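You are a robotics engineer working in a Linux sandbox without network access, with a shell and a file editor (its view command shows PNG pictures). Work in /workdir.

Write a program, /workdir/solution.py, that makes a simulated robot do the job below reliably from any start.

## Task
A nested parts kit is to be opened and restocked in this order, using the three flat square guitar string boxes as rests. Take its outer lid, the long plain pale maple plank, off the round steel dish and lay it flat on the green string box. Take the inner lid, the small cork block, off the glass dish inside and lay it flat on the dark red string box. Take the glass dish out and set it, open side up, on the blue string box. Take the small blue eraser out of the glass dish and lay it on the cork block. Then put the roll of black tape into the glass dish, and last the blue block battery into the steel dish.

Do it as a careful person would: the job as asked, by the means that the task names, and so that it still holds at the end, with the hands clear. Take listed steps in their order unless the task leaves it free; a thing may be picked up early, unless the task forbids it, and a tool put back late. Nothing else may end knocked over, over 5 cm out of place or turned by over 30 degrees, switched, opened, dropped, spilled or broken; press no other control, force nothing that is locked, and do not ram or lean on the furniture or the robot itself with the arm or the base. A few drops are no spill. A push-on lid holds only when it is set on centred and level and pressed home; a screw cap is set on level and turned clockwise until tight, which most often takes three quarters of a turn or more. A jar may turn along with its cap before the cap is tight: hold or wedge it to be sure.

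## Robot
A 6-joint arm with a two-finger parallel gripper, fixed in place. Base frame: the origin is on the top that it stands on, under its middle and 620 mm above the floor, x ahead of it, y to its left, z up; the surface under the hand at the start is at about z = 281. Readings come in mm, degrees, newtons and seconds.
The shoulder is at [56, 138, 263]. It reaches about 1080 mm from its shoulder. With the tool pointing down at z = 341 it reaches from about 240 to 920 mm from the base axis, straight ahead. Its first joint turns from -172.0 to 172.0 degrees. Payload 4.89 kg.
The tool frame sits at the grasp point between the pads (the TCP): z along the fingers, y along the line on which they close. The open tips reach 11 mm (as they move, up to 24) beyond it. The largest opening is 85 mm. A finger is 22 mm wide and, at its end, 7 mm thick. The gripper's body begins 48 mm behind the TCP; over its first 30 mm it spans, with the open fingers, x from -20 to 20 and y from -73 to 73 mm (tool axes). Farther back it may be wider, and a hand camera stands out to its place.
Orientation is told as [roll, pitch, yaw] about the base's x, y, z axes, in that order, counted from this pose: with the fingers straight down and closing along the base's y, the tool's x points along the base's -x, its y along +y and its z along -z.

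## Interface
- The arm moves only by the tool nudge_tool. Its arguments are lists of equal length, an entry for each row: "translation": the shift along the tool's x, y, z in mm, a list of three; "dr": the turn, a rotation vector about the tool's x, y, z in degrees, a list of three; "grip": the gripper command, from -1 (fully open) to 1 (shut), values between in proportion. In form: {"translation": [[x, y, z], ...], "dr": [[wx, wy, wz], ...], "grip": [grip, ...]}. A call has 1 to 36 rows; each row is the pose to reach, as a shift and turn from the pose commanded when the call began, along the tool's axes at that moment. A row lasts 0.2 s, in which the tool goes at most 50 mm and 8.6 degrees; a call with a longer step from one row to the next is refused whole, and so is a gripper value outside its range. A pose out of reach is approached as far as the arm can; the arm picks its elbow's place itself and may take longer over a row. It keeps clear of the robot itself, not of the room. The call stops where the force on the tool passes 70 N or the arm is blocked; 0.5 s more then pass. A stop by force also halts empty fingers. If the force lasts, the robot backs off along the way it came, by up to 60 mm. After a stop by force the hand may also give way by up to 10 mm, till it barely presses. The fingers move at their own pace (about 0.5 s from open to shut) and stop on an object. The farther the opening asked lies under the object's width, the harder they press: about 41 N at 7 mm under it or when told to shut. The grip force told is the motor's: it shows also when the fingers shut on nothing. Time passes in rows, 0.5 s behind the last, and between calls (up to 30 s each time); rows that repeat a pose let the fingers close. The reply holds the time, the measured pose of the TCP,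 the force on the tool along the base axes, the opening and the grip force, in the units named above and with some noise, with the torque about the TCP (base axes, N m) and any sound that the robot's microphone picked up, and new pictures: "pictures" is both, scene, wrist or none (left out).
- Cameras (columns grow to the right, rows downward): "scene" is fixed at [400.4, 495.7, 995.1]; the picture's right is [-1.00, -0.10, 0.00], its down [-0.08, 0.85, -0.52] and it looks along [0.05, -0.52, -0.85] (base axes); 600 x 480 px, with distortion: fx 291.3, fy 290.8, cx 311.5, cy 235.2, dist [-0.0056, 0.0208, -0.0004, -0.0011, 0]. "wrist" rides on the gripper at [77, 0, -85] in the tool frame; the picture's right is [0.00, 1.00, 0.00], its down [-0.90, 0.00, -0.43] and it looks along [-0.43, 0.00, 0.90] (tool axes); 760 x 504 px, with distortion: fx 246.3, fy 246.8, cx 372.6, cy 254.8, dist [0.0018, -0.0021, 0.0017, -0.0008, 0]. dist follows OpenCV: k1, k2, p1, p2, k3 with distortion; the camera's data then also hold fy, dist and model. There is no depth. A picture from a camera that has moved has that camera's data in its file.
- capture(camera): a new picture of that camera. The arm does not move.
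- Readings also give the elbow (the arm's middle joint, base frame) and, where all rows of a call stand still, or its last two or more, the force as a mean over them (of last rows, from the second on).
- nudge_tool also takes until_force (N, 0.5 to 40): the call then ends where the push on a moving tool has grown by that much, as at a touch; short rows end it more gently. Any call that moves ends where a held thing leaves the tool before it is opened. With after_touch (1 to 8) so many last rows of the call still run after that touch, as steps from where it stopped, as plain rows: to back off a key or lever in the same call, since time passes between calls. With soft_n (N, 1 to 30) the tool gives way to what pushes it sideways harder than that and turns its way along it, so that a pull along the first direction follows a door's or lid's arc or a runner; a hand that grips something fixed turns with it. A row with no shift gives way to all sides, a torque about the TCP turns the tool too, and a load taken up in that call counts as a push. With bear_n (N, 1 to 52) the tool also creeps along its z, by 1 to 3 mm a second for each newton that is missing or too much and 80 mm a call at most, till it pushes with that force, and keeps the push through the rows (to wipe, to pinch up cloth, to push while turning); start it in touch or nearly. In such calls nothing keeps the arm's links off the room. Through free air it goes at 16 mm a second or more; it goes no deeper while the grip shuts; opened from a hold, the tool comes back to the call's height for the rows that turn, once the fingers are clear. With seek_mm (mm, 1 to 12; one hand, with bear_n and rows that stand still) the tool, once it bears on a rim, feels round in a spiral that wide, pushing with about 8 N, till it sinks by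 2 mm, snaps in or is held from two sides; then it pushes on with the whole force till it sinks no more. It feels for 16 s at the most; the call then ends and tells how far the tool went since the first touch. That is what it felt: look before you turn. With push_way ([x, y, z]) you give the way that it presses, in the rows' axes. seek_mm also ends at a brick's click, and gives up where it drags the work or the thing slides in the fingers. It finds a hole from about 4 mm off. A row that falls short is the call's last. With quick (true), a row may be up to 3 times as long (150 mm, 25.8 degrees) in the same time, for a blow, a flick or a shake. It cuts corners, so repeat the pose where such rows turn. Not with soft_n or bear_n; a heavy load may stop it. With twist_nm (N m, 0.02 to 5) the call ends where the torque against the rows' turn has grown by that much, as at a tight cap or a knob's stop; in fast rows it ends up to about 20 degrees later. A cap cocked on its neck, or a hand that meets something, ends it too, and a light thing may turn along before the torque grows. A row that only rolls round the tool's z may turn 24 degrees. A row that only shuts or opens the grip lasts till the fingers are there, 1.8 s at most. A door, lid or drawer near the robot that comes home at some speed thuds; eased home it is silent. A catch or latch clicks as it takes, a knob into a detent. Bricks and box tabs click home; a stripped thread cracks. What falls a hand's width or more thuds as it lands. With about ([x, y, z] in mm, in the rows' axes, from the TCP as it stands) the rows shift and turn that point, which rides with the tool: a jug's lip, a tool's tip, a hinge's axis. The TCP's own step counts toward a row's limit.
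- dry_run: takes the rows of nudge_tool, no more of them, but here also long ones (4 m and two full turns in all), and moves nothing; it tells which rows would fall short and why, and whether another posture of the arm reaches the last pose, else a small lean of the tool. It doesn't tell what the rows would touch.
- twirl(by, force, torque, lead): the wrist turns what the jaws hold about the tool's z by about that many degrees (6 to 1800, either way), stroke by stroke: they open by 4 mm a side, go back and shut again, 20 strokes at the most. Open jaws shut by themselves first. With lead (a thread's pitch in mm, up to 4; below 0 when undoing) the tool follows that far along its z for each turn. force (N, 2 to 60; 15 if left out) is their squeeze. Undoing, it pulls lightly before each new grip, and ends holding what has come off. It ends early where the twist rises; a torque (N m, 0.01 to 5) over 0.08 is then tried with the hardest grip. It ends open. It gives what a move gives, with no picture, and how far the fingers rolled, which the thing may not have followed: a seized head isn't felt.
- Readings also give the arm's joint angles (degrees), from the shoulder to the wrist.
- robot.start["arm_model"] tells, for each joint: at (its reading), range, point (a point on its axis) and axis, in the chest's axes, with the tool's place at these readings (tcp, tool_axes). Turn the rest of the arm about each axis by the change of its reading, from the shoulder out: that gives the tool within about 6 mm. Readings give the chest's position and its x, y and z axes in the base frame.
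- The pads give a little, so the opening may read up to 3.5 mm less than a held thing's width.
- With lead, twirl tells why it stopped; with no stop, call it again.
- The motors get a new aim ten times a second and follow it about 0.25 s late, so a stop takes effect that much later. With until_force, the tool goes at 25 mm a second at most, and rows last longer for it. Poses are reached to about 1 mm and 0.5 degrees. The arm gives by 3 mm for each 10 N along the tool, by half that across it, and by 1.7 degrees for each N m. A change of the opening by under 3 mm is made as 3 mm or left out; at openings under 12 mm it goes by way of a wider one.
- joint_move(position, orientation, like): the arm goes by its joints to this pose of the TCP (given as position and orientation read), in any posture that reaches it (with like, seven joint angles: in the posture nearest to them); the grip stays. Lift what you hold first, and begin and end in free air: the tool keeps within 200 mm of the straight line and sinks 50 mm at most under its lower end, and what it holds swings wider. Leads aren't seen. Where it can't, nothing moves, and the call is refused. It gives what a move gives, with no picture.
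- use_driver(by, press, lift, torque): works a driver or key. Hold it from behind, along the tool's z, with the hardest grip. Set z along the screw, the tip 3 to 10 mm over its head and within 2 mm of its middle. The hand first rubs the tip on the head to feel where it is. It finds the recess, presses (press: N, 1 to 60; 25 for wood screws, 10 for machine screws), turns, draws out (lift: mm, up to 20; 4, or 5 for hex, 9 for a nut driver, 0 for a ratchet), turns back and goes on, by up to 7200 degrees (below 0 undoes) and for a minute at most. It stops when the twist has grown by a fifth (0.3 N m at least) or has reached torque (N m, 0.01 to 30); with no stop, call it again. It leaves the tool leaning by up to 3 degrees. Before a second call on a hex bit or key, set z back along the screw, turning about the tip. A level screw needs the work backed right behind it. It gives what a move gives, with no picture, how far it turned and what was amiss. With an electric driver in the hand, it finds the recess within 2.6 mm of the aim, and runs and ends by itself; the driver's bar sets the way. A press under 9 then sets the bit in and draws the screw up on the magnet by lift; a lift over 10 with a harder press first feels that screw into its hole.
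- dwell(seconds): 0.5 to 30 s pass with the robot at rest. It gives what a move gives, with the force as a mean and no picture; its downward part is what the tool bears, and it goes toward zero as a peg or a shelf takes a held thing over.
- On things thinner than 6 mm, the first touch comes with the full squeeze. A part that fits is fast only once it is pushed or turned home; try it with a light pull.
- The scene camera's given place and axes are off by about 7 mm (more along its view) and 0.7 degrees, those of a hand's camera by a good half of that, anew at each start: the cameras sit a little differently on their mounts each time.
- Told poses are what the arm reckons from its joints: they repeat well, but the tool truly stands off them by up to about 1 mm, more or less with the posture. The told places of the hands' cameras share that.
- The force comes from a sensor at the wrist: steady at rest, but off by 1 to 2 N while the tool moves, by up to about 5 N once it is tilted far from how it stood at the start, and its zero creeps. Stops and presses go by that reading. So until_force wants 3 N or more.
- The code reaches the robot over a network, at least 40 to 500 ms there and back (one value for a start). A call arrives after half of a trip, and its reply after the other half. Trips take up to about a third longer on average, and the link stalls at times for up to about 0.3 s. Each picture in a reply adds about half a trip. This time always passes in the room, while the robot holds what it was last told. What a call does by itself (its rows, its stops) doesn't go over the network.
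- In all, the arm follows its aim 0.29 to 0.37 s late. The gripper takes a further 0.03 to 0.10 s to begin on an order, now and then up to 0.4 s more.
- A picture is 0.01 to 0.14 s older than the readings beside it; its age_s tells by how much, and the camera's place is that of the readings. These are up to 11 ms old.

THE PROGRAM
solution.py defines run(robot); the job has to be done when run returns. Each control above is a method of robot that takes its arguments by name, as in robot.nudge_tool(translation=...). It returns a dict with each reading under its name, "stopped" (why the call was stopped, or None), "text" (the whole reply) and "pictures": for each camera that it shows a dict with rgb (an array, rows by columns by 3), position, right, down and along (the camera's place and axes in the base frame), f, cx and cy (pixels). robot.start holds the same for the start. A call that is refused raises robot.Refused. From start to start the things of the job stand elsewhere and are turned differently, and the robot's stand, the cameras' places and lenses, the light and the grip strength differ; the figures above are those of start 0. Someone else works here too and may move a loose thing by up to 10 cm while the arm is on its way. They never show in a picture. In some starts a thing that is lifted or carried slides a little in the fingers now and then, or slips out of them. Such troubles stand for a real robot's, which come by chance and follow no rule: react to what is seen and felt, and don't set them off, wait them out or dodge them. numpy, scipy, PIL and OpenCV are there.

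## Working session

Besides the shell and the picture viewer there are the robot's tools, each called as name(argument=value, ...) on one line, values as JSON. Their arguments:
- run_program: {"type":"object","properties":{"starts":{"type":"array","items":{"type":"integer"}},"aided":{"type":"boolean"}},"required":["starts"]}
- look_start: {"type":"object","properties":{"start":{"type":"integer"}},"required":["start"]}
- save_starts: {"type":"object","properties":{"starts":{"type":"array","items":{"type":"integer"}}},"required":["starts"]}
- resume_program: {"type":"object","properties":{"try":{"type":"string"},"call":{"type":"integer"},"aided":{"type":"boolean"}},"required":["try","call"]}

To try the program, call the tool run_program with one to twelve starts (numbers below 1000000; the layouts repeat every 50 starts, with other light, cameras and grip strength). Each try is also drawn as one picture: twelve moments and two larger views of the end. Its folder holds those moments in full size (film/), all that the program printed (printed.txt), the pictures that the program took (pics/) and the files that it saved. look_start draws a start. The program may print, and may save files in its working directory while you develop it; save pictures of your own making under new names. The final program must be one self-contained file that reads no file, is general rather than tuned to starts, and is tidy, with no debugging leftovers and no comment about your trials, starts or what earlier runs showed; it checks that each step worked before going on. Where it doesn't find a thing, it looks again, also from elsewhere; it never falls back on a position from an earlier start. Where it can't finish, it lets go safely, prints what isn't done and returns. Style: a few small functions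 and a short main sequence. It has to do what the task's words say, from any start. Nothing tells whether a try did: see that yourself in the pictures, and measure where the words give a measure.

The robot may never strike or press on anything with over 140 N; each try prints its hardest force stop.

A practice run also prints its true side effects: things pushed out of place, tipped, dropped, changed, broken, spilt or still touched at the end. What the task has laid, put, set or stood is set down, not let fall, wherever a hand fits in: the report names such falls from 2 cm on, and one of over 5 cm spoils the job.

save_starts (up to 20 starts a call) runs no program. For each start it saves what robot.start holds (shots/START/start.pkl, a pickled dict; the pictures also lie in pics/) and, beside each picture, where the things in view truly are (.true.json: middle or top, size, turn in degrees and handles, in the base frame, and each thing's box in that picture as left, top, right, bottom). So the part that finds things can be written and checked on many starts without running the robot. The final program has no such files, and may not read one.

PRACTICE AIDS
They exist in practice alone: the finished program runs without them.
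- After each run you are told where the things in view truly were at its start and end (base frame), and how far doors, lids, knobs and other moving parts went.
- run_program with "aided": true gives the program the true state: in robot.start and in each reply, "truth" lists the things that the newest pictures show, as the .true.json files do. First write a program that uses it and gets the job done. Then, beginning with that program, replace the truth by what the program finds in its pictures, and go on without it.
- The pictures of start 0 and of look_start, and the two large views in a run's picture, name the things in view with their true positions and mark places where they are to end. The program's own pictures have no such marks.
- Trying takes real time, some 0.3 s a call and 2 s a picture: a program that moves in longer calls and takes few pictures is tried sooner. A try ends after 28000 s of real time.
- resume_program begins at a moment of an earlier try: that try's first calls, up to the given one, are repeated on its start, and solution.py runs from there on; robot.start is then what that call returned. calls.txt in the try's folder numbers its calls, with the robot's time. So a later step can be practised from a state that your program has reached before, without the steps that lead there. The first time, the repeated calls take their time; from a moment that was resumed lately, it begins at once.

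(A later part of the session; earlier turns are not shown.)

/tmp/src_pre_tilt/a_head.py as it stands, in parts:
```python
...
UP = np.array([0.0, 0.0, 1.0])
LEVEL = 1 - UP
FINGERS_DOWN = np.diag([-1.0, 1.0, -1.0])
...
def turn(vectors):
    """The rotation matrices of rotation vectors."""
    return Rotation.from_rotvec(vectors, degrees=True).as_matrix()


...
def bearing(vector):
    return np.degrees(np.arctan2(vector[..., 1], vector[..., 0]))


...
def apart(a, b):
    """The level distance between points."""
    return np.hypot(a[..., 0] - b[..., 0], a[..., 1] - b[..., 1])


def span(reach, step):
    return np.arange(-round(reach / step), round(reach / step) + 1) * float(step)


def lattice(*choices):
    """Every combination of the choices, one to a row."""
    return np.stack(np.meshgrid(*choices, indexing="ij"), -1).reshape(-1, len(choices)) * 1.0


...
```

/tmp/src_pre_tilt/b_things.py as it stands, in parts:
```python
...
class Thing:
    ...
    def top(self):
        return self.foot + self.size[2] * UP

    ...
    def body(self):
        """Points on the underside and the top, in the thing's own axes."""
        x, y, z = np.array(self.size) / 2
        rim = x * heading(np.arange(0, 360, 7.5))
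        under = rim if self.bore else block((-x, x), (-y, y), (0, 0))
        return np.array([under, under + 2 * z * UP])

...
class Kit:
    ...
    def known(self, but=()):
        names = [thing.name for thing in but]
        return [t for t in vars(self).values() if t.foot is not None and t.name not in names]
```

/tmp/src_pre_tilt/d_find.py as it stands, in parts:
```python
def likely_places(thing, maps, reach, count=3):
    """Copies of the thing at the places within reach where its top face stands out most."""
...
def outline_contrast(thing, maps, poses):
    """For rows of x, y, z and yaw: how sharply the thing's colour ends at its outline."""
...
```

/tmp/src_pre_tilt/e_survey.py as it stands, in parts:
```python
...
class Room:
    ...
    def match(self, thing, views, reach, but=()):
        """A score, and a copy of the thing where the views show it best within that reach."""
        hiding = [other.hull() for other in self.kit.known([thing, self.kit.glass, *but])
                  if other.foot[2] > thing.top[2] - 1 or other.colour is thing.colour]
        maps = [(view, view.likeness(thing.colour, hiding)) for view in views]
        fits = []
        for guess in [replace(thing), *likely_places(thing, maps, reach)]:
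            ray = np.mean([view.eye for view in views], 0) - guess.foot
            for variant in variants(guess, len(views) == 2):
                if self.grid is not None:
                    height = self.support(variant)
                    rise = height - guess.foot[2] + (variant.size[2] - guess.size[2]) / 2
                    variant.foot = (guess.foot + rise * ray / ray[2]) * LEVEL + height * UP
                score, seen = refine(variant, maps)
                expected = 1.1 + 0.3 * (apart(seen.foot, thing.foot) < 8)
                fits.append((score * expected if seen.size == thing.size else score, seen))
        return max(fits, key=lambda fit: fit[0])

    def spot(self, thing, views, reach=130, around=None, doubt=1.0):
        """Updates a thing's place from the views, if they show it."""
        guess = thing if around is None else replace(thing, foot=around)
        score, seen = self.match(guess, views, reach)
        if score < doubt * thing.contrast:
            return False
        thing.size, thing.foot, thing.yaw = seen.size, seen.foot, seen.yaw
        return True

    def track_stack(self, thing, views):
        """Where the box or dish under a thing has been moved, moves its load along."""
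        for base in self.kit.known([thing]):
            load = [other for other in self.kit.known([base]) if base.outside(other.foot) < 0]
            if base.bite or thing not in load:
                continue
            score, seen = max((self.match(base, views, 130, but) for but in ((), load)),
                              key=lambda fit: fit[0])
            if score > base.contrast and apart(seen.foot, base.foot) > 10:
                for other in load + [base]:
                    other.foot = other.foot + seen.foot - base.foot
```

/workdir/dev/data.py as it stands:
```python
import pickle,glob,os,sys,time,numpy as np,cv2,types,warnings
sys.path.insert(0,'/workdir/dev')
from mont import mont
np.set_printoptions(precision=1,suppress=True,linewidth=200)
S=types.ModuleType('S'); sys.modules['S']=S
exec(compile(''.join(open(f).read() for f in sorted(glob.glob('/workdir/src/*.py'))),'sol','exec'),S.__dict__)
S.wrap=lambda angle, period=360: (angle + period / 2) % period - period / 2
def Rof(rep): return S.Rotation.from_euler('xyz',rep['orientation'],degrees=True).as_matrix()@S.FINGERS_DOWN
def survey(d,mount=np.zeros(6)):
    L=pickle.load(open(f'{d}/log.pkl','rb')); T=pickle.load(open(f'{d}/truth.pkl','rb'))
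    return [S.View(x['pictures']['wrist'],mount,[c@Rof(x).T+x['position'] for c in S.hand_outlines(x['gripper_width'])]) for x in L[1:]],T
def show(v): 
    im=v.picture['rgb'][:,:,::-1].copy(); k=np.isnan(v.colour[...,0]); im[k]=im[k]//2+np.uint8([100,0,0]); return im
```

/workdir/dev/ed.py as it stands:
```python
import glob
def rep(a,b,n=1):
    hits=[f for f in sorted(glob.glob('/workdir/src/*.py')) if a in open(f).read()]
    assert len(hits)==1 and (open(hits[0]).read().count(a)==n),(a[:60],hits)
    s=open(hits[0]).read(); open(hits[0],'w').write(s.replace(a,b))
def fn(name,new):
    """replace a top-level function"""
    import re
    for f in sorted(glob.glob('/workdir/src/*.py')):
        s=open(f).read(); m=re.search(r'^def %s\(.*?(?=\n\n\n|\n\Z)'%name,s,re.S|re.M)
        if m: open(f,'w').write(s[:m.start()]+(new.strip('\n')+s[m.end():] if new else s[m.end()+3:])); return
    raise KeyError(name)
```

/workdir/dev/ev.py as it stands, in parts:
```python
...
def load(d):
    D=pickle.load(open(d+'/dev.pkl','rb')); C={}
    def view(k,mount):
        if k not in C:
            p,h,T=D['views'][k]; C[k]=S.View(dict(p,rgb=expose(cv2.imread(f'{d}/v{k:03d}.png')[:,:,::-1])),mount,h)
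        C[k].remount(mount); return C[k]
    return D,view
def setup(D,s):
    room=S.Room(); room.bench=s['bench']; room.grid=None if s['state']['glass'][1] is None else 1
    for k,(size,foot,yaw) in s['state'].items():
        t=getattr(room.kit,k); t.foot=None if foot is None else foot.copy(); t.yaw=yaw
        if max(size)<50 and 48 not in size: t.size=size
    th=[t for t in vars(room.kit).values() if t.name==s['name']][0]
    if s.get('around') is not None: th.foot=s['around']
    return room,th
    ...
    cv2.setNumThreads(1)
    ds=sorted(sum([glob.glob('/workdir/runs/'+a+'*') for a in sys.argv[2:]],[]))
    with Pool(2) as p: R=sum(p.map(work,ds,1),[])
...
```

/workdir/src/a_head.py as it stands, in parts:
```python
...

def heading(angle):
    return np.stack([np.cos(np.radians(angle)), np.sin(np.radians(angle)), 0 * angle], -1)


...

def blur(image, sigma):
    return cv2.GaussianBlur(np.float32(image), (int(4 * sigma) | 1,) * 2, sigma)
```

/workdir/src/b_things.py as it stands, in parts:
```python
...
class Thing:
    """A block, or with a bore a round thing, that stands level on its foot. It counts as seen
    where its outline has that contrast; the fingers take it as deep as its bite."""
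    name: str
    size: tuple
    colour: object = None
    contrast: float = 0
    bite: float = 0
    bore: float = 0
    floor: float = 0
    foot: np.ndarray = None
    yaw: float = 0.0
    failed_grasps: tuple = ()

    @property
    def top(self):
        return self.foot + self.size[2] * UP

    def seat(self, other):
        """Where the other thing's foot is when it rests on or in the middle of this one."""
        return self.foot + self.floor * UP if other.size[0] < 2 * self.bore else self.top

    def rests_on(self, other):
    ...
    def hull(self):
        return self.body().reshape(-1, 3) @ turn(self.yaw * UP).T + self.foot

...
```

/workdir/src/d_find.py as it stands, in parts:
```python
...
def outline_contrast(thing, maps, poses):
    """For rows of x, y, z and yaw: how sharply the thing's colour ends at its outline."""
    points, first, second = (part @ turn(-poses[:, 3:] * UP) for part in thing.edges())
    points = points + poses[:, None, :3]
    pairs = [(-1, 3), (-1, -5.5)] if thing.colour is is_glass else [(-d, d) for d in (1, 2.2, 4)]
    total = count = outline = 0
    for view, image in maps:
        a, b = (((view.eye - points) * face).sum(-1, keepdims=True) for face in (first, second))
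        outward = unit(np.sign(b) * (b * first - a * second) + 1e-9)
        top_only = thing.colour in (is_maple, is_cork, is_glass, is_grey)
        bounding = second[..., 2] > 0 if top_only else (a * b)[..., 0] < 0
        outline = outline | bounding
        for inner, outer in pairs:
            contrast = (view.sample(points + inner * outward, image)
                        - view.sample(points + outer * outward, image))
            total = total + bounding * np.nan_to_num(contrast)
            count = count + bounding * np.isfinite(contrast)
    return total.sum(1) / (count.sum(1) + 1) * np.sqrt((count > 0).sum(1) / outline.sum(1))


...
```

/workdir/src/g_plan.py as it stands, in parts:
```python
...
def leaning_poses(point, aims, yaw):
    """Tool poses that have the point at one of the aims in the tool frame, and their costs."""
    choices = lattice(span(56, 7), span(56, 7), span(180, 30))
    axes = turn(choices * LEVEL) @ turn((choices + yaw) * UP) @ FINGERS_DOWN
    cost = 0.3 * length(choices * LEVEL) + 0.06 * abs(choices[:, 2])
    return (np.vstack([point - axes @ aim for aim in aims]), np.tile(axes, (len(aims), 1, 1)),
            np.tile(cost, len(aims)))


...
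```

```bash
cd /workdir/dev && python3 - <<'E'
from ed import *
rep('''def heading(angle):''','''def tilted(angles):
    """The rotation matrices of rows of a level rotation vector's x and y, and a yaw before it."""
    return turn(angles * LEVEL) @ turn(angles * UP)


def heading(angle):''')
rep('''    """A block, or with a bore a round thing, that stands level on its foot. It counts as seen
    where its outline has that contrast; the fingers take it as deep as its bite."""''','''    """A block, or with a bore a round thing, that stands on its foot. It counts as seen where
    its outline has that contrast; the fingers take it as deep as its bite."""''')
rep('''    failed_grasps: tuple = ()

''','''    tilt: tuple = (0, 0)
    dropped: bool = False
    failed_grasps: tuple = ()

    @property
    def pose(self):
        return np.r_[self.foot, self.tilt, self.yaw]

    @property
    def axes(self):
        return tilted(self.pose[3:])

''')
rep('''    def seat(self, other):''','''    def at(self, pose):
        return replace(self, foot=pose[:3], tilt=tuple(pose[3:5]), yaw=pose[5])

    def seat(self, other):''')
rep('''self.body().reshape(-1, 3) @ turn(self.yaw * UP).T + self.foot''','''self.body().reshape(-1, 3) @ self.axes.T + self.foot''')
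rep('''    """For rows of x, y, z and yaw: how sharply the thing's colour ends at its outline."""
    points, first, second = (part @ turn(-poses[:, 3:] * UP) for part in thing.edges())
''','''    """For each pose: how sharply the thing's colour ends at its outline."""
    edges, axes = thing.edges(), tilted(poses[:, 3:])
    points, first, second = (part @ axes.swapaxes(1, 2) for part in edges)
''')
rep('''second[..., 2] > 0 if top_only else (a * b)[..., 0] < 0''','''np.where(top_only, edges[2][:, 2] > 0, (a * b)[..., 0] < 0)''')
fn('refine','''
def refine(thing, maps, askew=False):
    """A score, and the thing moved to where its outline fits best; unless askew, it stays level."""
    either, swing = (0, -1, 1), 140 / thing.size[0]
    moves = lattice(either, either, *[either if askew else [0]] * 3, [0] if thing.bore else either)
    moves = np.c_[moves[:, :3] @ turn(-thing.yaw * UP), swing * moves[:, 3:]]
    pose = thing.pose
    for step in (4, 3, 3, 2, 2, 1.5, 1.5, 1, 1, 0.6, 0.4, 0.25):
        scores = outline_contrast(thing, maps, pose + step * moves)
        pose = pose + step * moves[scores.argmax()]
    return scores.max(), thing.at(pose)


def propped_poses(thing, prop, bench):
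    """Sets of poses in which a thing leans on the prop's upper edge, from outside or inside."""
    edge, outward, face = (part @ prop.axes.T for part in prop.edges())
    edge, outward = edge[face[:, 2] > 0.5] + prop.foot, outward[face[:, 2] > 0.5]
    sides = [(edge, outward, bench)]
    if thing.size[0] < 2 * prop.bore:
        sides.append((edge - 3 * outward, -outward, prop.seat(thing)[2]))
    for (edge, away, ground), k in product(sides, [0] if thing.bore else [0, 1]):
        i, part, aside = lattice(range(len(edge)), np.linspace(0.5, 1, 11),
                                 [0] if thing.bore else span(0.4, 0.2)).T[..., None]
        edge, away, size = edge[i[:, 0].astype(int)], away[i[:, 0].astype(int)], thing.size[k]
        slope = np.arcsin(np.clip((edge[:, 2:] - ground) / (part * size), 0, 0.97))
        hinge = np.cross(UP, away)
        foot = (edge + (part - 0.5) * size * (np.cos(slope) * away - np.sin(slope) * UP)
                + aside * thing.size[1 - k] * hinge)
        yield np.c_[foot, np.degrees(slope) * hinge[:, :2], bearing(away) + 90 * k]
''')
rep('''        for guess in [replace(thing), *likely_places(thing, maps, reach)]:
''','''        level = replace(thing, tilt=(0, 0))
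        for guess in [level, *likely_places(level, maps, reach)]:
''')
rep('''        return max(fits, key=lambda fit: fit[0])

    def spot''','''        score, seen = best_of(fits)
        if any(thing.tilt) or len(views) == 2 and (thing.dropped or score < 1.3 * thing.contrast):
            for guess in [thing, seen, *self.propped_places(thing, maps, reach)][:9 * bool(thing.bite)]:
                score, seen = refine(guess, maps, askew=len(views) > 1)
                fits.append((0.9 * score, seen))
        return best_of(fits)

    def propped_places(self, thing, maps, reach):
        """Copies of the thing where the views best show it leaning on another."""
        fits = []
        for prop in self.kit.known([thing]):
            for poses in propped_poses(thing, prop, self.bench):
                poses = poses[apart(poses, thing.foot) < reach]
                if len(poses) and 15 < prop.top[2] - self.bench:
                    fits += zip(outline_contrast(thing, maps, poses), poses)
        return [thing.at(pose) for _, pose in sorted(fits, key=lambda fit: -fit[0])[:6]]

    def spot''')
rep('''            score, seen = max((self.match(base, views, 130, but) for but in ((), load)),
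                              key=lambda fit: fit[0])
''','''            score, seen = best_of(self.match(base, views, 130, but) for but in ((), load))
''')
rep('''        thing.size, thing.foot, thing.yaw = seen.size, seen.foot, seen.yaw
''','''        vars(thing).update(vars(seen))
''')
rep('''def blur(image''','''def best_of(fits):
    """The pair of a score and a find that has the highest score."""
    return max(fits, key=lambda fit: fit[0])


def blur(image''')
rep('''    axes = turn(choices * LEVEL) @ turn((choices + yaw) * UP) @ FINGERS_DOWN''','''    axes = tilted(choices + yaw * UP) @ FINGERS_DOWN''')
E
sed -n '/def match/,/def spot/p' ../src/e_survey.py
cat > t15.py <<'E'
import sys; args=sys.argv[1:]; sys.argv=sys.argv[:1]
from ev import *
for a in args:
    r,calls=a.split(':'); d='/workdir/runs/'+r.replace('_','_start'); D,view=load(d)
    for s in D['spots']:
        if str(s['call']) in calls.split(','):
            room,th=setup(D,s); th.dropped=True; vs=[view(k,s['mount']) for k in s['views']]; t0=time.time(); sc,f=room.match(th,vs,s['reach']); t=s['truth']
            print(r,s['call'],th.name,'%.2f'%sc,f.pose,'err',f.foot+f.axes[:,2]*f.size[2]/2-t['centre'],'tilt %.0f'%np.hypot(*f.tilt),t['tilt'],'%.1fs'%(time.time()-t0))
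E
python3 t15.py 021_79:114,118,122,168,172 021_106:209,213 021_85:143 020_38:113
```

```text
    def match(self, thing, views, reach, but=()):
        """A score, and a copy of the thing where the views show it best within that reach."""
        hiding = [other.hull() for other in self.kit.known([thing, self.kit.glass, *but])
                  if other.foot[2] > thing.top[2] - 1 or other.colour is thing.colour]
        maps = [(view, view.likeness(thing.colour, hiding)) for view in views]
        fits = []
        level = replace(thing, tilt=(0, 0))
        for guess in [level, *likely_places(level, maps, reach)]:
            ray = np.mean([view.eye for view in views], 0) - guess.foot
            for variant in variants(guess, len(views) == 2):
                if self.grid is not None:
                    height = self.support(variant)
                    rise = height - guess.foot[2] + (variant.size[2] - guess.size[2]) / 2
                    variant.foot = (guess.foot + rise * ray / ray[2]) * LEVEL + height * UP
                score, seen = refine(variant, maps)
                expected = 1.1 + 0.3 * (apart(seen.foot, thing.foot) < 8)
                fits.append((score * expected if seen.size == thing.size else score, seen))
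        score, seen = best_of(fits)
        if any(thing.tilt) or len(views) == 2 and (thing.dropped or score < 1.3 * thing.contrast):
            for guess in [thing, seen, *self.propped_places(thing, maps, reach)][:9 * bool(thing.bite)]:
                score, seen = refine(guess, maps, askew=len(views) > 1)
                fits.append((0.9 * score, seen))
        return best_of(fits)

    def propped_places(self, thing, maps, reach):
        """Copies of the thing where the views best show it leaning on another."""
        fits = []
        for prop in self.kit.known([thing]):
            for poses in propped_poses(thing, prop, self.bench):
                poses = poses[apart(poses, thing.foot) < reach]
                if len(poses) and 15 < prop.top[2] - self.bench:
                    fits += zip(outline_contrast(thing, maps, poses), poses)
        return [thing.at(pose) for _, pose in sorted(fits, key=lambda fit: -fit[0])[:6]]

    def spot(self, thing, views, reach=130, around=None, doubt=1.0):
021_79 114 glass dish 0.10 [628.5 256.4 327.6 -81.1 -42.3 127.5] err [24.  19.   9.3] tilt 91 50 0.8s
021_79 118 glass dish 0.18 [605.3 241.8 312.2 -29.2 -38.2 150. ] err [-0.8 -0.8  2.2] tilt 48 50 0.8s
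021_79 122 glass dish 0.15 [662.2  87.9 299.3  48.9  -1.9 -90. ] err [  62.9 -169.2  -10.9] tilt 49 50 0.8s
021_79 168 glass dish 0.26 [605.1 241.9 312.1 -29.2 -38.5 150. ] err [-1.1 -0.6  2. ] tilt 48 50 0.8s
021_79 172 glass dish 0.18 [605.2 242.  311.1 -28.6 -37.6 150. ] err [-0.8 -0.6  1.3] tilt 47 50 0.8s
021_106 209 battery 0.61 [982.5  77.8 284.5 -11.7 -11.2  73.8] err [ 2.  -3.6  3. ] tilt 16 90 2.1s
021_106 213 battery 0.98 [979.3  80.8 281.    0.    0.  255.6] err [ 1.3 -3.2  0. ] tilt 0 90 2.1s
021_85 143 eraser 1.05 [517.9 361.8 301.3   0.    0.   15. ] err [-1.1 -0.2 -0.7] tilt 0 0 3.8s
021_85 143 cork block 1.17 [505.  359.9 289.3   0.    0.   15.4] err [-1.   0.9 -0.7] tilt 0 0 3.5s
020_38 113 cork block 1.03 [ 400.2 -585.   289.4    0.     0.   106.1] err [ 0.2 -0.  -0.6] tilt 0 0 3.4s
020_38 113 red box 1.35 [ 399.3 -584.9  280.4    0.     0.    78.3] err [ 0.3  0.1 -1.1] tilt 0 0 0.6s
```

```bash
cd /workdir && wc -l src/*.py && cat build.sh && cat src/a_head.py src/b_things.py src/c_view.py
```

```text
  116 src/a_head.py
  148 src/b_things.py
   57 src/c_view.py
   88 src/d_find.py
  226 src/e_survey.py
  192 src/f_arm.py
  144 src/g_plan.py
  312 src/h_act.py
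 1283 total
#!/bin/sh
# build.sh [clean|log|truth]
cd /workdir; cat src/*.py > solution.py
case $1 in log) echo "_TRUTH=False" >> solution.py; cat dev/hook.py >> solution.py;; truth) echo "_TRUTH=True" >> solution.py; cat dev/hook.py >> solution.py;; esac
python3 -c "compile(open('solution.py').read(),'s','exec')"; cat src/*.py | wc -l
"""Opens the nested parts kit and restocks it.

The hand camera first surveys the bench: the pictures calibrate the camera's mount and give
the back board and the heights of the clutter. Each step then looks for its two things,
moves one onto the other, and looks again; it is repeated until it is seen to hold.
Lengths are in mm and angles in degrees, in the base frame.
"""
from dataclasses import dataclass, replace
from itertools import cycle, dropwhile, product

import cv2
import numpy as np
from scipy import ndimage
from scipy.spatial.transform import Rotation

UP = np.array([0.0, 0.0, 1.0])
LEVEL = 1 - UP
FINGERS_DOWN = np.diag([-1.0, 1.0, -1.0])
NOMINAL_BENCH = 281.0
SHOULDER = np.array([60.0, 0.0, 263.0])
UPPER_ARM, FOREARM, SIDE_OFFSET, WRIST_LINK, HAND_LENGTH = 425.0, 392.0, 134.0, 100.0, 242.0
FULL_STRETCH = 808.0
WRIST_ROOM = 187.0
UPPER_ARM_ROOM = 56.0
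WIDE_OPEN = 85.0
CAMERA = np.array([77.0, 0.0, -85.0])


class Setback(Exception):
    """One attempt at a step went wrong; another may work."""


# ---------------------------------------------------------------- geometry

def turn(vectors):
    """The rotation matrices of rotation vectors."""
    return Rotation.from_rotvec(vectors, degrees=True).as_matrix()


def turn_vector(matrix):
    return Rotation.from_matrix(matrix).as_rotvec(degrees=True)


def attitude(angles):
    """The rotation matrices of rows of yaw, roll and pitch."""
    return Rotation.from_euler("ZXY", angles, degrees=True).as_matrix()


def tilted(angles):
    """The rotation matrices of rows of a level rotation vector's x and y, and a yaw before it."""
    return turn(angles * LEVEL) @ turn(angles * UP)


def heading(angle):
    return np.stack([np.cos(np.radians(angle)), np.sin(np.radians(angle)), 0 * angle], -1)


def bearing(vector):
    return np.degrees(np.arctan2(vector[..., 1], vector[..., 0]))


def length(vector):
    return np.linalg.norm(vector, axis=-1)


def unit(vector):
    return vector / length(vector)[..., None]


def angle_between(vectors, other):
    return np.degrees(np.arccos(np.clip(unit(vectors) @ unit(other), -1, 1)))


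def apart(a, b):
    """The level distance between points."""
    return np.hypot(a[..., 0] - b[..., 0], a[..., 1] - b[..., 1])


def span(reach, step):
    return np.arange(-round(reach / step), round(reach / step) + 1) * float(step)


def lattice(*choices):
    """Every combination of the choices, one to a row."""
    return np.stack(np.meshgrid(*choices, indexing="ij"), -1).reshape(-1, len(choices)) * 1.0


def block(*ranges, step=10):
    """Points that fill a block."""
    return lattice(*(np.linspace(a, b, int(np.ceil((b - a) / step)) + 1) for a, b in ranges))


def level_grid(centre, reach, step):
    """A level square of points around the centre, indexed by [y, x]."""
    x, y = np.meshgrid(span(reach, step), span(reach, step))
    return np.float32(np.dstack([x, y, 0 * x]) + centre)


def ramp(value, zero, one):
    return np.clip((value - zero) / (one - zero), 0, 1)


def mean_seen(samples):
    """The mean over the views that show each point, masked where none does."""
    return np.ma.masked_invalid(samples).mean(0)


def best_of(fits):
    """The pair of a score and a find that has the highest score."""
    return max(fits, key=lambda fit: fit[0])


def blur(image, sigma):
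    return cv2.GaussianBlur(np.float32(image), (int(4 * sigma) | 1,) * 2, sigma)


# ---------------------------------------------------------------- the things
# A colour is told by how much greener, bluer and lighter it is than the bench's wood.

def is_wood(green, blue, light):
    return (ramp(green, 0.07, 0.04) * ramp(green - 0.25 * np.maximum(blue, 0), -0.16, -0.12)
            * ramp(blue, 0.42, 0.3) * ramp(light, -1.2, -0.9))


def is_maple(green, blue, light):
    return ramp(green + 0.3 * blue, 0.0, 0.06) * ramp(green, 0.08, 0.05) * ramp(blue, 0.48, 0.36)


def is_cork(green, blue, light):
    return (ramp(green, 0.0, 0.04) * ramp(green, 0.18, 0.14) * ramp(blue, 0.42, 0.22)
            * ramp(light, -1.6, -1.1))


def is_grey(green, blue, light):
    return (ramp(blue - 0.1 * light, 0.25, 0.42) * ramp(blue, 1.0, 0.8)
            * ramp(abs(green), 0.14, 0.08))


def is_black(green, blue, light):
    return ramp(blue - 0.3 * light, 0.2, 0.6) * ramp(blue, 1.1, 0.7) * ramp(light, 1.2, -1.3)


def is_glass(green, blue, light):
    return ramp(green, -0.1, 0.1)


def is_green(green, blue, light):
    return ramp(green, 0.04, 0.2) * ramp(blue, 0.1, 0.4)


def is_red(green, blue, light):
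    return ramp(green - 0.15 * blue, -0.1, -0.2) * ramp(blue, 0.85, 0.7) * ramp(green, -0.04, -0.1)


def is_blue(green, blue, light):
    return ramp(blue, 0.15, 1.05) * ramp(green, 0.1, 0.04) * ramp(green, -0.32, -0.24)


def is_turquoise(green, blue, light):
    return ramp(blue, 0.5, 0.9) * ramp(green, 0.02, 0.11) * ramp(green, 0.4, 0.3)


@dataclass(eq=False)
class Thing:
    """A block, or with a bore a round thing, that stands on its foot. It counts as seen where
    its outline has that contrast; the fingers take it as deep as its bite."""
    name: str
    size: tuple
    colour: object = None
    contrast: float = 0
    bite: float = 0
    bore: float = 0
    floor: float = 0
    foot: np.ndarray = None
    yaw: float = 0.0
    tilt: tuple = (0, 0)
    dropped: bool = False
    failed_grasps: tuple = ()

    @property
    def pose(self):
        return np.r_[self.foot, self.tilt, self.yaw]

    @property
    def axes(self):
        return tilted(self.pose[3:])

    @property
    def top(self):
        return self.foot + self.size[2] * UP

    def at(self, pose):
        return replace(self, foot=pose[:3], tilt=tuple(pose[3:5]), yaw=pose[5])

    def seat(self, other):
        """Where the other thing's foot is when it rests on or in the middle of this one."""
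        return self.foot + self.floor * UP if other.size[0] < 2 * self.bore else self.top

    def rests_on(self, other):
        play = other.bore - self.size[0] / 2 + 2 if other.bore else 0.34 * other.size[1]
        return length(self.foot - other.seat(self)) < play

    def body(self):
        """Points on the underside and the top, in the thing's own axes."""
        x, y, z = np.array(self.size) / 2
        rim = x * heading(np.arange(0, 360, 7.5))
        under = rim if self.bore else block((-x, x), (-y, y), (0, 0))
        return np.array([under, under + 2 * z * UP])

    def edges(self):
        """Points along the edges and the normals of the two faces at each, in its own axes."""
        if self.bore:
            rim = self.body().reshape(-1, 3)
            return rim, unit(rim * LEVEL), np.sign(rim - 1) * UP
        half, rows = np.array(self.size) / 2, []
        for (i, j, k), a, b in product([(0, 1, 2), (1, 0, 2), (2, 0, 1)], (-1, 1), (-1, 1)):
            along, first, second = np.eye(3)[[i, j, k]] * [[1], [a], [b]]
            for part in np.linspace(-1, 1, 2 + int(30 * half[i] / half.sum()))[1:-1]:
                rows.append([(part * along + first + second + UP) * half, first, second])
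        return np.moveaxis(rows, 1, 0)

    def hull(self):
        return self.body().reshape(-1, 3) @ self.axes.T + self.foot

    def outside(self, points):
        """How far the points lie outside the footprint; negative within it."""
        if self.bore:
            return apart(points, self.foot) - self.size[0] / 2
        x, y = (abs((points - self.foot) @ heading(self.yaw + 90 * k)) - self.size[k] / 2
                for k in (0, 1))
        return np.where((x > 0) & (y > 0), np.hypot(x, y), np.maximum(x, y))

    def gap(self, points):
        """The level distance from the points to those parts that reach up to them."""
        gap, height = self.outside(points), points[..., 2] - self.foot[2]
        if self.bore:
            hollow = self.bore - apart(points, self.foot)
            gap = np.where(height > self.floor, np.maximum(gap, hollow), gap)
        return np.where(height < self.size[2], gap, np.inf)


class Kit:
    def __init__(self):
        self.plank = Thing("maple plank", (300, 70, 22), is_maple, 0.38, bite=17)
        self.cork = Thing("cork block", (80, 50, 12), is_cork, 0.45, bite=9.5)
        self.glass = Thing("glass dish", (84, 84, 24), is_glass, 0.15, bite=17, bore=38.5, floor=4)
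        self.eraser = Thing("eraser", (36, 9, 4), is_turquoise, 0.55, bite=3)
        self.tape = Thing("tape", (50, 50, 17), is_black, 0.33, bite=10, bore=16.5)
        self.battery = Thing("battery", (26, 17, 45), is_blue, 0.28, bite=28)
        self.steel = Thing("steel dish", (148, 148, 42), is_grey, 0.3, bore=68, floor=14)
        self.green = Thing("green box", (100, 100, 9), is_green, 0.22)
        self.red = Thing("red box", (100, 100, 9), is_red, 0.22)
        self.blue = Thing("blue box", (100, 100, 9), is_blue, 0.3)

    def steps(self):
        """What is to go onto or into what, in that order."""
        return [(self.plank, self.green), (self.cork, self.red), (self.glass, self.blue),
                (self.eraser, self.cork), (self.tape, self.glass), (self.battery, self.steel)]

    def known(self, but=()):
        names = [thing.name for thing in but]
        return [t for t in vars(self).values() if t.foot is not None and t.name not in names]


# ---------------------------------------------------------------- pictures

class View:
    """A picture with its camera. Hidden pixels are NaN."""

    def __init__(self, picture, mount=np.zeros(6), hiding=()):
        self.picture, self.hiding = picture, hiding
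        self.remount(mount)
        self.develop()

    def develop(self):
        """Works out the colours. Where red is overexposed, it is restored as for pale wood."""
        rgb = self.hide(blur(self.picture["rgb"], 0.8) + 6, self.hiding)
        red, green, blue = np.moveaxis(rgb, 2, 0)
        clipped = red > 252
        wooden = (red > green) & (green > 1.2 * blue) & (green < 2.1 * blue) & (red > 80) & ~clipped
        wood = np.median(rgb[wooden], axis=0) if wooden.any() else np.float32([190, 145, 95])
        red, green, blue = np.moveaxis(np.log(rgb / wood), 2, 0)
        red = np.where(clipped, np.maximum(red, (green - 0.36 * blue - 0.024) / 0.64), red)
        self.colour = np.dstack([green - red - 0.36 * (blue - red), blue - red, green])

    def remount(self, mount):
        """Corrects the camera's told place by a shift and a turn in its own axes."""
        axes = np.array([self.picture[k] for k in ("right", "down", "along")], float).T
        self.eye = np.array(self.picture["position"], float) + axes @ mount[:3]
        self.axes = axes @ turn(mount[3:])

    def project(self, points):
        lens = self.picture
        k1, k2, p1, p2, k3 = (float(k) for k in lens.get("dist", np.zeros(5)))
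        local = np.float32(points - np.float32(self.eye)) @ np.float32(self.axes)
        depth = np.maximum(local[..., 2], 1)
        x, y = local[..., 0] / depth, local[..., 1] / depth
        r = x * x + y * y
        near = r < 6
        radial = r * (k1 + r * (k2 + r * k3))
        dx = x * radial + 2 * p1 * x * y + p2 * (r + 2 * x * x)
        dy = y * radial + 2 * p2 * x * y + p1 * (r + 2 * y * y)
        return (float(lens["f"]) * (x + near * dx) + float(lens["cx"]),
                float(lens.get("fy", lens["f"])) * (y + near * dy) + float(lens["cy"]))

    def hide(self, image, hulls):
        for points in hulls:
            pixels = np.stack(self.project(points), -1).clip(-9000, 9000).astype(np.int32)
            cv2.fillConvexPoly(image, cv2.convexHull(pixels), (np.nan,) * 3)
        return image

    def likeness(self, colour, hiding=()):
        """How well each pixel has that colour, from 0 to 1."""
        return self.hide(np.float32(colour(*np.moveaxis(self.colour, 2, 0))), hiding)

    def sample(self, grid, image=None):
        """What the picture, or a map of the same size, shows at a grid of points."""
        image = self.colour if image is None else image
        return cv2.remap(image, *self.project(grid), cv2.INTER_LINEAR, borderValue=(np.nan,) * 4)
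```

```bash
cd /workdir && cat src/d_find.py src/e_survey.py
```

```text
def likely_places(thing, maps, reach, count=3):
    """Copies of the thing at the places within reach where its top face stands out most."""
    step = np.clip(thing.size[1] / 16, 1.5, 2 if thing.bore else 4) * max(1, reach / 400)
    radius = np.hypot(*thing.size[:2]) / 2 + 10
    grid = level_grid(thing.top, reach + radius, step)
    seen = mean_seen([view.sample(grid, image) for view, image in maps])
    seen = np.float32(np.dstack([seen.filled(0), ~np.ma.getmaskarray(seen)]))

    def mean_under(mask):
        total = cv2.filter2D(seen, -1, np.float32(mask))
        return total[..., 0] / np.maximum(total[..., 1], 0.3 * mask.sum())

    patch = level_grid(thing.top - UP, radius, step)
    period = 1 if thing.bore else 90 if thing.size[0] == thing.size[1] else 180
    yaws = np.arange(0, period, np.clip(900 / thing.size[0], 4, 15))
    gaps = [replace(thing, yaw=yaw).outside(patch) if thing.colour is is_grey
            else replace(thing, yaw=yaw).gap(patch) for yaw in yaws]
    scores = np.array([mean_under(gap < 0) - mean_under((gap > 1) & (gap < 9)) for gap in gaps])
    best = scores.max(0) - (apart(grid, thing.foot) > reach)
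    for _ in range(count):
        peak = np.unravel_index(best.argmax(), best.shape)
        best[apart(grid, grid[peak]) < max(12, thing.size[1] / 4)] = -2
        yield replace(thing, foot=grid[peak] - thing.size[2] * UP,
                      yaw=yaws[scores[:, peak[0], peak[1]].argmax()])


def outline_contrast(thing, maps, poses):
    """For each pose: how sharply the thing's colour ends at its outline."""
    edges, axes = thing.edges(), tilted(poses[:, 3:])
    points, first, second = (part @ axes.swapaxes(1, 2) for part in edges)
    points = points + poses[:, None, :3]
    pairs = [(-1, 3), (-1, -5.5)] if thing.colour is is_glass else [(-d, d) for d in (1, 2.2, 4)]
    total = count = outline = 0
    for view, image in maps:
        a, b = (((view.eye - points) * face).sum(-1, keepdims=True) for face in (first, second))
        outward = unit(np.sign(b) * (b * first - a * second) + 1e-9)
        top_only = thing.colour in (is_maple, is_cork, is_glass, is_grey)
        bounding = np.where(top_only, edges[2][:, 2] > 0, (a * b)[..., 0] < 0)
        outline = outline | bounding
        for inner, outer in pairs:
            contrast = (view.sample(points + inner * outward, image)
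                        - view.sample(points + outer * outward, image))
            total = total + bounding * np.nan_to_num(contrast)
            count = count + bounding * np.isfinite(contrast)
    return total.sum(1) / (count.sum(1) + 1) * np.sqrt((count > 0).sum(1) / outline.sum(1))


def refine(thing, maps, askew=False):
    """A score, and the thing moved to where its outline fits best; unless askew, it stays level."""
    either, swing = (0, -1, 1), 140 / thing.size[0]
    moves = lattice(either, either, *[either if askew else [0]] * 3, [0] if thing.bore else either)
    moves = np.c_[moves[:, :3] @ turn(-thing.yaw * UP), swing * moves[:, 3:]]
    pose = thing.pose
    for step in (4, 3, 3, 2, 2, 1.5, 1.5, 1, 1, 0.6, 0.4, 0.25):
        scores = outline_contrast(thing, maps, pose + step * moves)
        pose = pose + step * moves[scores.argmax()]
    return scores.max(), thing.at(pose)


def propped_poses(thing, prop, bench):
    """Sets of poses in which a thing leans on the prop's upper edge, from outside or inside."""
    edge, outward, face = (part @ prop.axes.T for part in prop.edges())
    edge, outward = edge[face[:, 2] > 0.5] + prop.foot, outward[face[:, 2] > 0.5]
    sides = [(edge, outward, bench)]
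    if thing.size[0] < 2 * prop.bore:
        sides.append((edge - 3 * outward, -outward, prop.seat(thing)[2]))
    for (edge, away, ground), k in product(sides, [0] if thing.bore else [0, 1]):
        i, part, aside = lattice(range(len(edge)), np.linspace(0.5, 1, 11),
                                 [0] if thing.bore else span(0.4, 0.2)).T[..., None]
        edge, away, size = edge[i[:, 0].astype(int)], away[i[:, 0].astype(int)], thing.size[k]
        slope = np.arcsin(np.clip((edge[:, 2:] - ground) / (part * size), 0, 0.97))
        hinge = np.cross(UP, away)
        foot = (edge + (part - 0.5) * size * (np.cos(slope) * away - np.sin(slope) * UP)
                + aside * thing.size[1 - k] * hinge)
        yield np.c_[foot, np.degrees(slope) * hinge[:, :2], bearing(away) + 90 * k]


def variants(thing, any_face):
    """The ways in which a small block may lie at its place; a larger thing has but one."""
    short, middle, long = sorted(thing.size)
    if long > 50:
        return [thing]
    sizes = [(long, middle, short), (long, short, middle), (middle, short, long)]
    return [replace(thing, size=size, yaw=thing.yaw + swing)
            for size in (sizes if any_face else [thing.size]) if size[2] < 4 * size[1]
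            for swing in ((0, 45, 90, 135) if short > 10 else [0])]


# ---------------------------------------------------------------- the surroundings

def grain(view, grid, sigma):
    """The wood grain that a view shows on a plane, free of shading."""
    colour = view.sample(grid)
    pattern = blur(colour[..., 0] + 0.36 * colour[..., 1] + 0.3 * colour[..., 2], sigma)
    pattern[~(is_wood(*np.moveaxis(colour, 2, 0)) > 0.5)] = np.nan
    return pattern - blur(pattern, 2 * sigma)


def colour_patches(view, grid, sigma):
    """Where a view shows flat, strongly coloured things on a plane."""
    green, blue, _ = np.moveaxis(view.sample(grid + np.float32(7 * UP)), 2, 0)
    return blur(ramp(abs(green), 0.1, 0.2) + ramp(abs(blue - 0.25), 0.6, 0.85), sigma)


def align(views, grid, patterns, noise):
    """The change of the camera's mount that best brings the views' patterns together."""
    terms = []
    for view, pattern in zip(views, patterns):
        ray = grid - np.float32(view.eye)
        dy, dx = np.gradient(pattern, grid[0, 1, 0] - grid[0, 0, 0])
        slope = np.dstack([dx, dy, -(dx * ray[..., 0] + dy * ray[..., 1]) / ray[..., 2]])[::2, ::2]
        lever = np.radians(np.cross(ray[::2, ::2], slope))
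        terms.append(np.dstack([slope @ view.axes, lever @ view.axes, pattern[::2, ::2]]))
    usable = np.isfinite(terms).all(-1)
    terms = np.where(usable[..., None], terms, 0)
    terms -= usable[..., None] * terms.sum(0) / np.maximum(usable.sum(0), 1)[..., None]
    spread = ndimage.uniform_filter(terms[..., 6] ** 2, (1, 7, 7))[usable]
    terms = terms[usable] / (spread + np.median(spread) + noise)[:, None]
    return np.linalg.lstsq(terms[:, :6], terms[:, 6], rcond=None)[0]


def calibrate(views, centre, mount):
    """The correction of the camera's mount with which all views agree on the bench's pattern."""
    grid = level_grid(centre, 330, 2.0)
    coarse = [(colour_patches, sigma, 0.02) for sigma in (6, 5, 5, 4, 3, 3, 2, 2)]
    fine = [(grain, sigma, 1e-8) for sigma in (2, 2, 2, 1.5, 1.5, 1, 1, 1, 1, 1)]
    for pattern, sigma, noise in coarse + fine:
        mount = mount + 1.3 * align(views, grid, [pattern(v, grid, sigma) for v in views], noise)
        for view in views:
            view.remount(mount)
    for view in views:
        view.develop()
    return mount


def find_back_board(views, centre):
    """The upright plane on whose grain the views agree best: (normal, offset), with
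    point @ normal - offset as the distance in front of it."""
    grid = level_grid(centre, 600, 3.0)
    patterns = []
    for view in views:
        green = blur(view.colour[..., 0], 1)
        green[~(view.likeness(is_wood) > 0.5)] = np.nan
        patterns.append(np.clip(green - blur(green, 5), -0.02, 0.02))
    votes = np.zeros(grid.shape[:2])
    for height in range(40, 220, 3):
        seen = np.nan_to_num([v.sample(grid + np.float32(height * UP), p)
                              for v, p in zip(views, patterns)])
        votes += seen.sum(0) ** 2 - (seen ** 2).sum(0)
    lines = []
    for angle in np.arange(0, 180, 0.5):
        bins = np.rint((grid - centre) @ heading(angle)).astype(int).ravel() + 900
        total = ndimage.gaussian_filter1d(np.bincount(bins, votes.ravel()), 3)
        lines.append((total.max(), angle, total.argmax() - 900))
    _, angle, distance = max(lines)
    normal = heading(angle + 180 * (distance > 0))
    return normal, centre @ normal - abs(distance)


def find_bench_end(views, origin, along, normal):
    """How far along the bench's wood begins, seen from the origin."""
    ahead, aside = np.meshgrid(np.arange(100, 420), np.arange(-60, 200, 4))
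    grid = origin + ahead[..., None] * along + aside[..., None] * normal
    wood = mean_seen([view.sample(grid, view.likeness(is_wood)) for view in views]).filled(0)
    return origin @ along + ahead[0, ndimage.gaussian_filter1d(wood.mean(0), 5, order=1).argmax()]


def agreement(views, grid):
    """For each view: how well its fine detail on a plane matches that of the others."""
    seen = []
    for view in views:
        detail = view.sample(grid) * np.float32([2, 1, 1])
        detail -= blur(detail, 1.5)
        seen.append(detail / np.sqrt(blur(np.nansum(detail ** 2, -1), 1.5) + 2e-4)[..., None])
    count, seen = np.isfinite(seen).sum(0)[..., 0], np.nan_to_num(seen)
    total = seen.sum(0)
    return [blur((detail * (total - detail)).sum(-1) / (count + 0.5), 1.5) for detail in seen]


def height_map(views, grid, levels):
    """The heights of what stands on the grid, by a sweep of level planes through the views."""
    shape, step = grid.shape[:2], grid[0, 1, 0] - grid[0, 0, 0]
    eyes = [(view.eye - grid[0, 0]) / [step, step, 1] for view in views]
    best = np.zeros((len(views),) + shape, np.float32)
    level = np.zeros(best.shape, np.uint8)
    for k, height in enumerate(levels):
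        for i, score in enumerate(agreement(views, grid + np.float32(height * UP))):
            part = height / eyes[i][2]
            along_rays = np.c_[(1 - part) * np.eye(2), part * eyes[i][:2]]
            score = cv2.warpAffine(score, cv2.invertAffineTransform(along_rays), shape)
            level[i][score > best[i]] = k
            best[i] = np.maximum(best[i], score + 0.1 * (k == 0))
    votes = np.zeros((len(levels),) + shape, np.uint8)
    for i, eye in enumerate(eyes):
        y, x = np.nonzero(best[i] > 0.22)
        part = levels[level[i, y, x]] / eye[2]
        cells = np.rint([y + part * (eye[1] - y), x + part * (eye[0] - x)]).astype(int)
        hits = np.zeros_like(votes)
        hits[(level[i, y, x], *cells.clip(0, shape[0] - 1))] = 1
        votes += ndimage.maximum_filter1d(hits, 2, 0)
    return ((votes >= 4) * levels[:, None, None]).max(0)


class Room:
    """What is known of the bench, its back board, the clutter and the kit."""
    LEVELS = np.arange(0, 121, 3)
    CELL = 2.5

    def __init__(self):
        self.kit = Kit()
        self.bench = NOMINAL_BENCH
        self.normal, self.offset = UP, -np.inf
        self.along, self.end = heading(0), 1000.0
        self.leeway = 40.0
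        self.grid = self.bare = self.heights = self.distances = None

    def off_board(self, points):
        return points @ self.normal - self.offset

    def on_bench(self, point):
        return point * LEVEL + self.bench * UP

    def map_clutter(self, views, centre):
        self.grid = level_grid(centre, 480, self.CELL)
        self.heights = height_map(views, self.grid, self.LEVELS) * (self.off_board(self.grid) > 14)
        wood = [view.sample(self.grid, view.likeness(is_wood)) for view in views]
        self.bare = blur(mean_seen(wood).filled(0), 1.5) > 0.65
        self.unclutter(self.kit.known())

    def unclutter(self, things):
        """Takes the kit's things, and mere specks, out of the clutter."""
        for thing in things:
            low = self.heights < thing.top[2] - self.bench + 10
            self.heights[thing.outside(self.grid) < 11 * low] = 0
        patches, _ = ndimage.label(self.heights > 6, np.ones((3, 3)))
        self.heights[(np.bincount(patches.ravel()) < 8)[patches] | (patches == 0)] = 0
        self.distances = np.array([
            cv2.distanceTransform(np.uint8(self.heights <= level), cv2.DIST_L2, 5).clip(0, 99)
            for level in self.LEVELS]) * self.CELL

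    def gap(self, points, but=(), board=True):
        """The level distance from each point to the nearest obstacle that reaches up to it."""
        gap = np.where(points[..., 2] > self.bench, self.off_board(points) if board else 99.0, 0)
        if self.distances is not None:
            x, y, z = np.moveaxis((points - self.grid[0, 0]) / [self.CELL, self.CELL, 3], -1, 0)
            gap = np.minimum(gap, ndimage.map_coordinates(self.distances, [z, y, x], order=0,
                                                          mode="nearest"))
        for thing in self.kit.known(but):
            low = points[..., 2] < thing.top[2]
            gap[low] = np.minimum(gap[low], thing.gap(points[low]))
        return gap

    def support(self, thing):
        """The height at which a thing rests at its place. Boxes and steel dish stay below."""
        seats = [other.seat(thing)[2] for other in self.kit.known([thing])
                 if thing.bite and other.size[0] > 60 and other.foot[2] < self.bench + 45
                 and other.outside(thing.foot) < 0]
        return max(seats + [self.bench])

    def match(self, thing, views, reach, but=()):
        """A score, and a copy of the thing where the views show it best within that reach."""
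        hiding = [other.hull() for other in self.kit.known([thing, self.kit.glass, *but])
                  if other.foot[2] > thing.top[2] - 1 or other.colour is thing.colour]
        maps = [(view, view.likeness(thing.colour, hiding)) for view in views]
        fits = []
        level = replace(thing, tilt=(0, 0))
        for guess in [level, *likely_places(level, maps, reach)]:
            ray = np.mean([view.eye for view in views], 0) - guess.foot
            for variant in variants(guess, len(views) == 2):
                if self.grid is not None:
                    height = self.support(variant)
                    rise = height - guess.foot[2] + (variant.size[2] - guess.size[2]) / 2
                    variant.foot = (guess.foot + rise * ray / ray[2]) * LEVEL + height * UP
                score, seen = refine(variant, maps)
                expected = 1.1 + 0.3 * (apart(seen.foot, thing.foot) < 8)
                fits.append((score * expected if seen.size == thing.size else score, seen))
        score, seen = best_of(fits)
        if any(thing.tilt) or len(views) == 2 and (thing.dropped or score < 1.3 * thing.contrast):
            for guess in [thing, seen, *self.propped_places(thing, maps, reach)][:9 * bool(thing.bite)]:
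                score, seen = refine(guess, maps, askew=len(views) > 1)
                fits.append((0.9 * score, seen))
        return best_of(fits)

    def propped_places(self, thing, maps, reach):
        """Copies of the thing where the views best show it leaning on another."""
        fits = []
        for prop in self.kit.known([thing]):
            for poses in propped_poses(thing, prop, self.bench):
                poses = poses[apart(poses, thing.foot) < reach]
                if len(poses) and 15 < prop.top[2] - self.bench:
                    fits += zip(outline_contrast(thing, maps, poses), poses)
        return [thing.at(pose) for _, pose in sorted(fits, key=lambda fit: -fit[0])[:6]]

    def spot(self, thing, views, reach=130, around=None, doubt=1.0):
        """Updates a thing's place from the views, if they show it."""
        guess = thing if around is None else replace(thing, foot=around)
        score, seen = self.match(guess, views, reach)
        if score < doubt * thing.contrast:
            return False
        vars(thing).update(vars(seen))
        return True

    def track_stack(self, thing, views):
        """Where the box or dish under a thing has been moved, moves its load along."""
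        for base in self.kit.known([thing]):
            load = [other for other in self.kit.known([base]) if base.outside(other.foot) < 0]
            if base.bite or thing not in load:
                continue
            score, seen = best_of(self.match(base, views, 130, but) for but in ((), load))
            if score > base.contrast and apart(seen.foot, base.foot) > 10:
                for other in load + [base]:
                    other.foot = other.foot + seen.foot - base.foot
```

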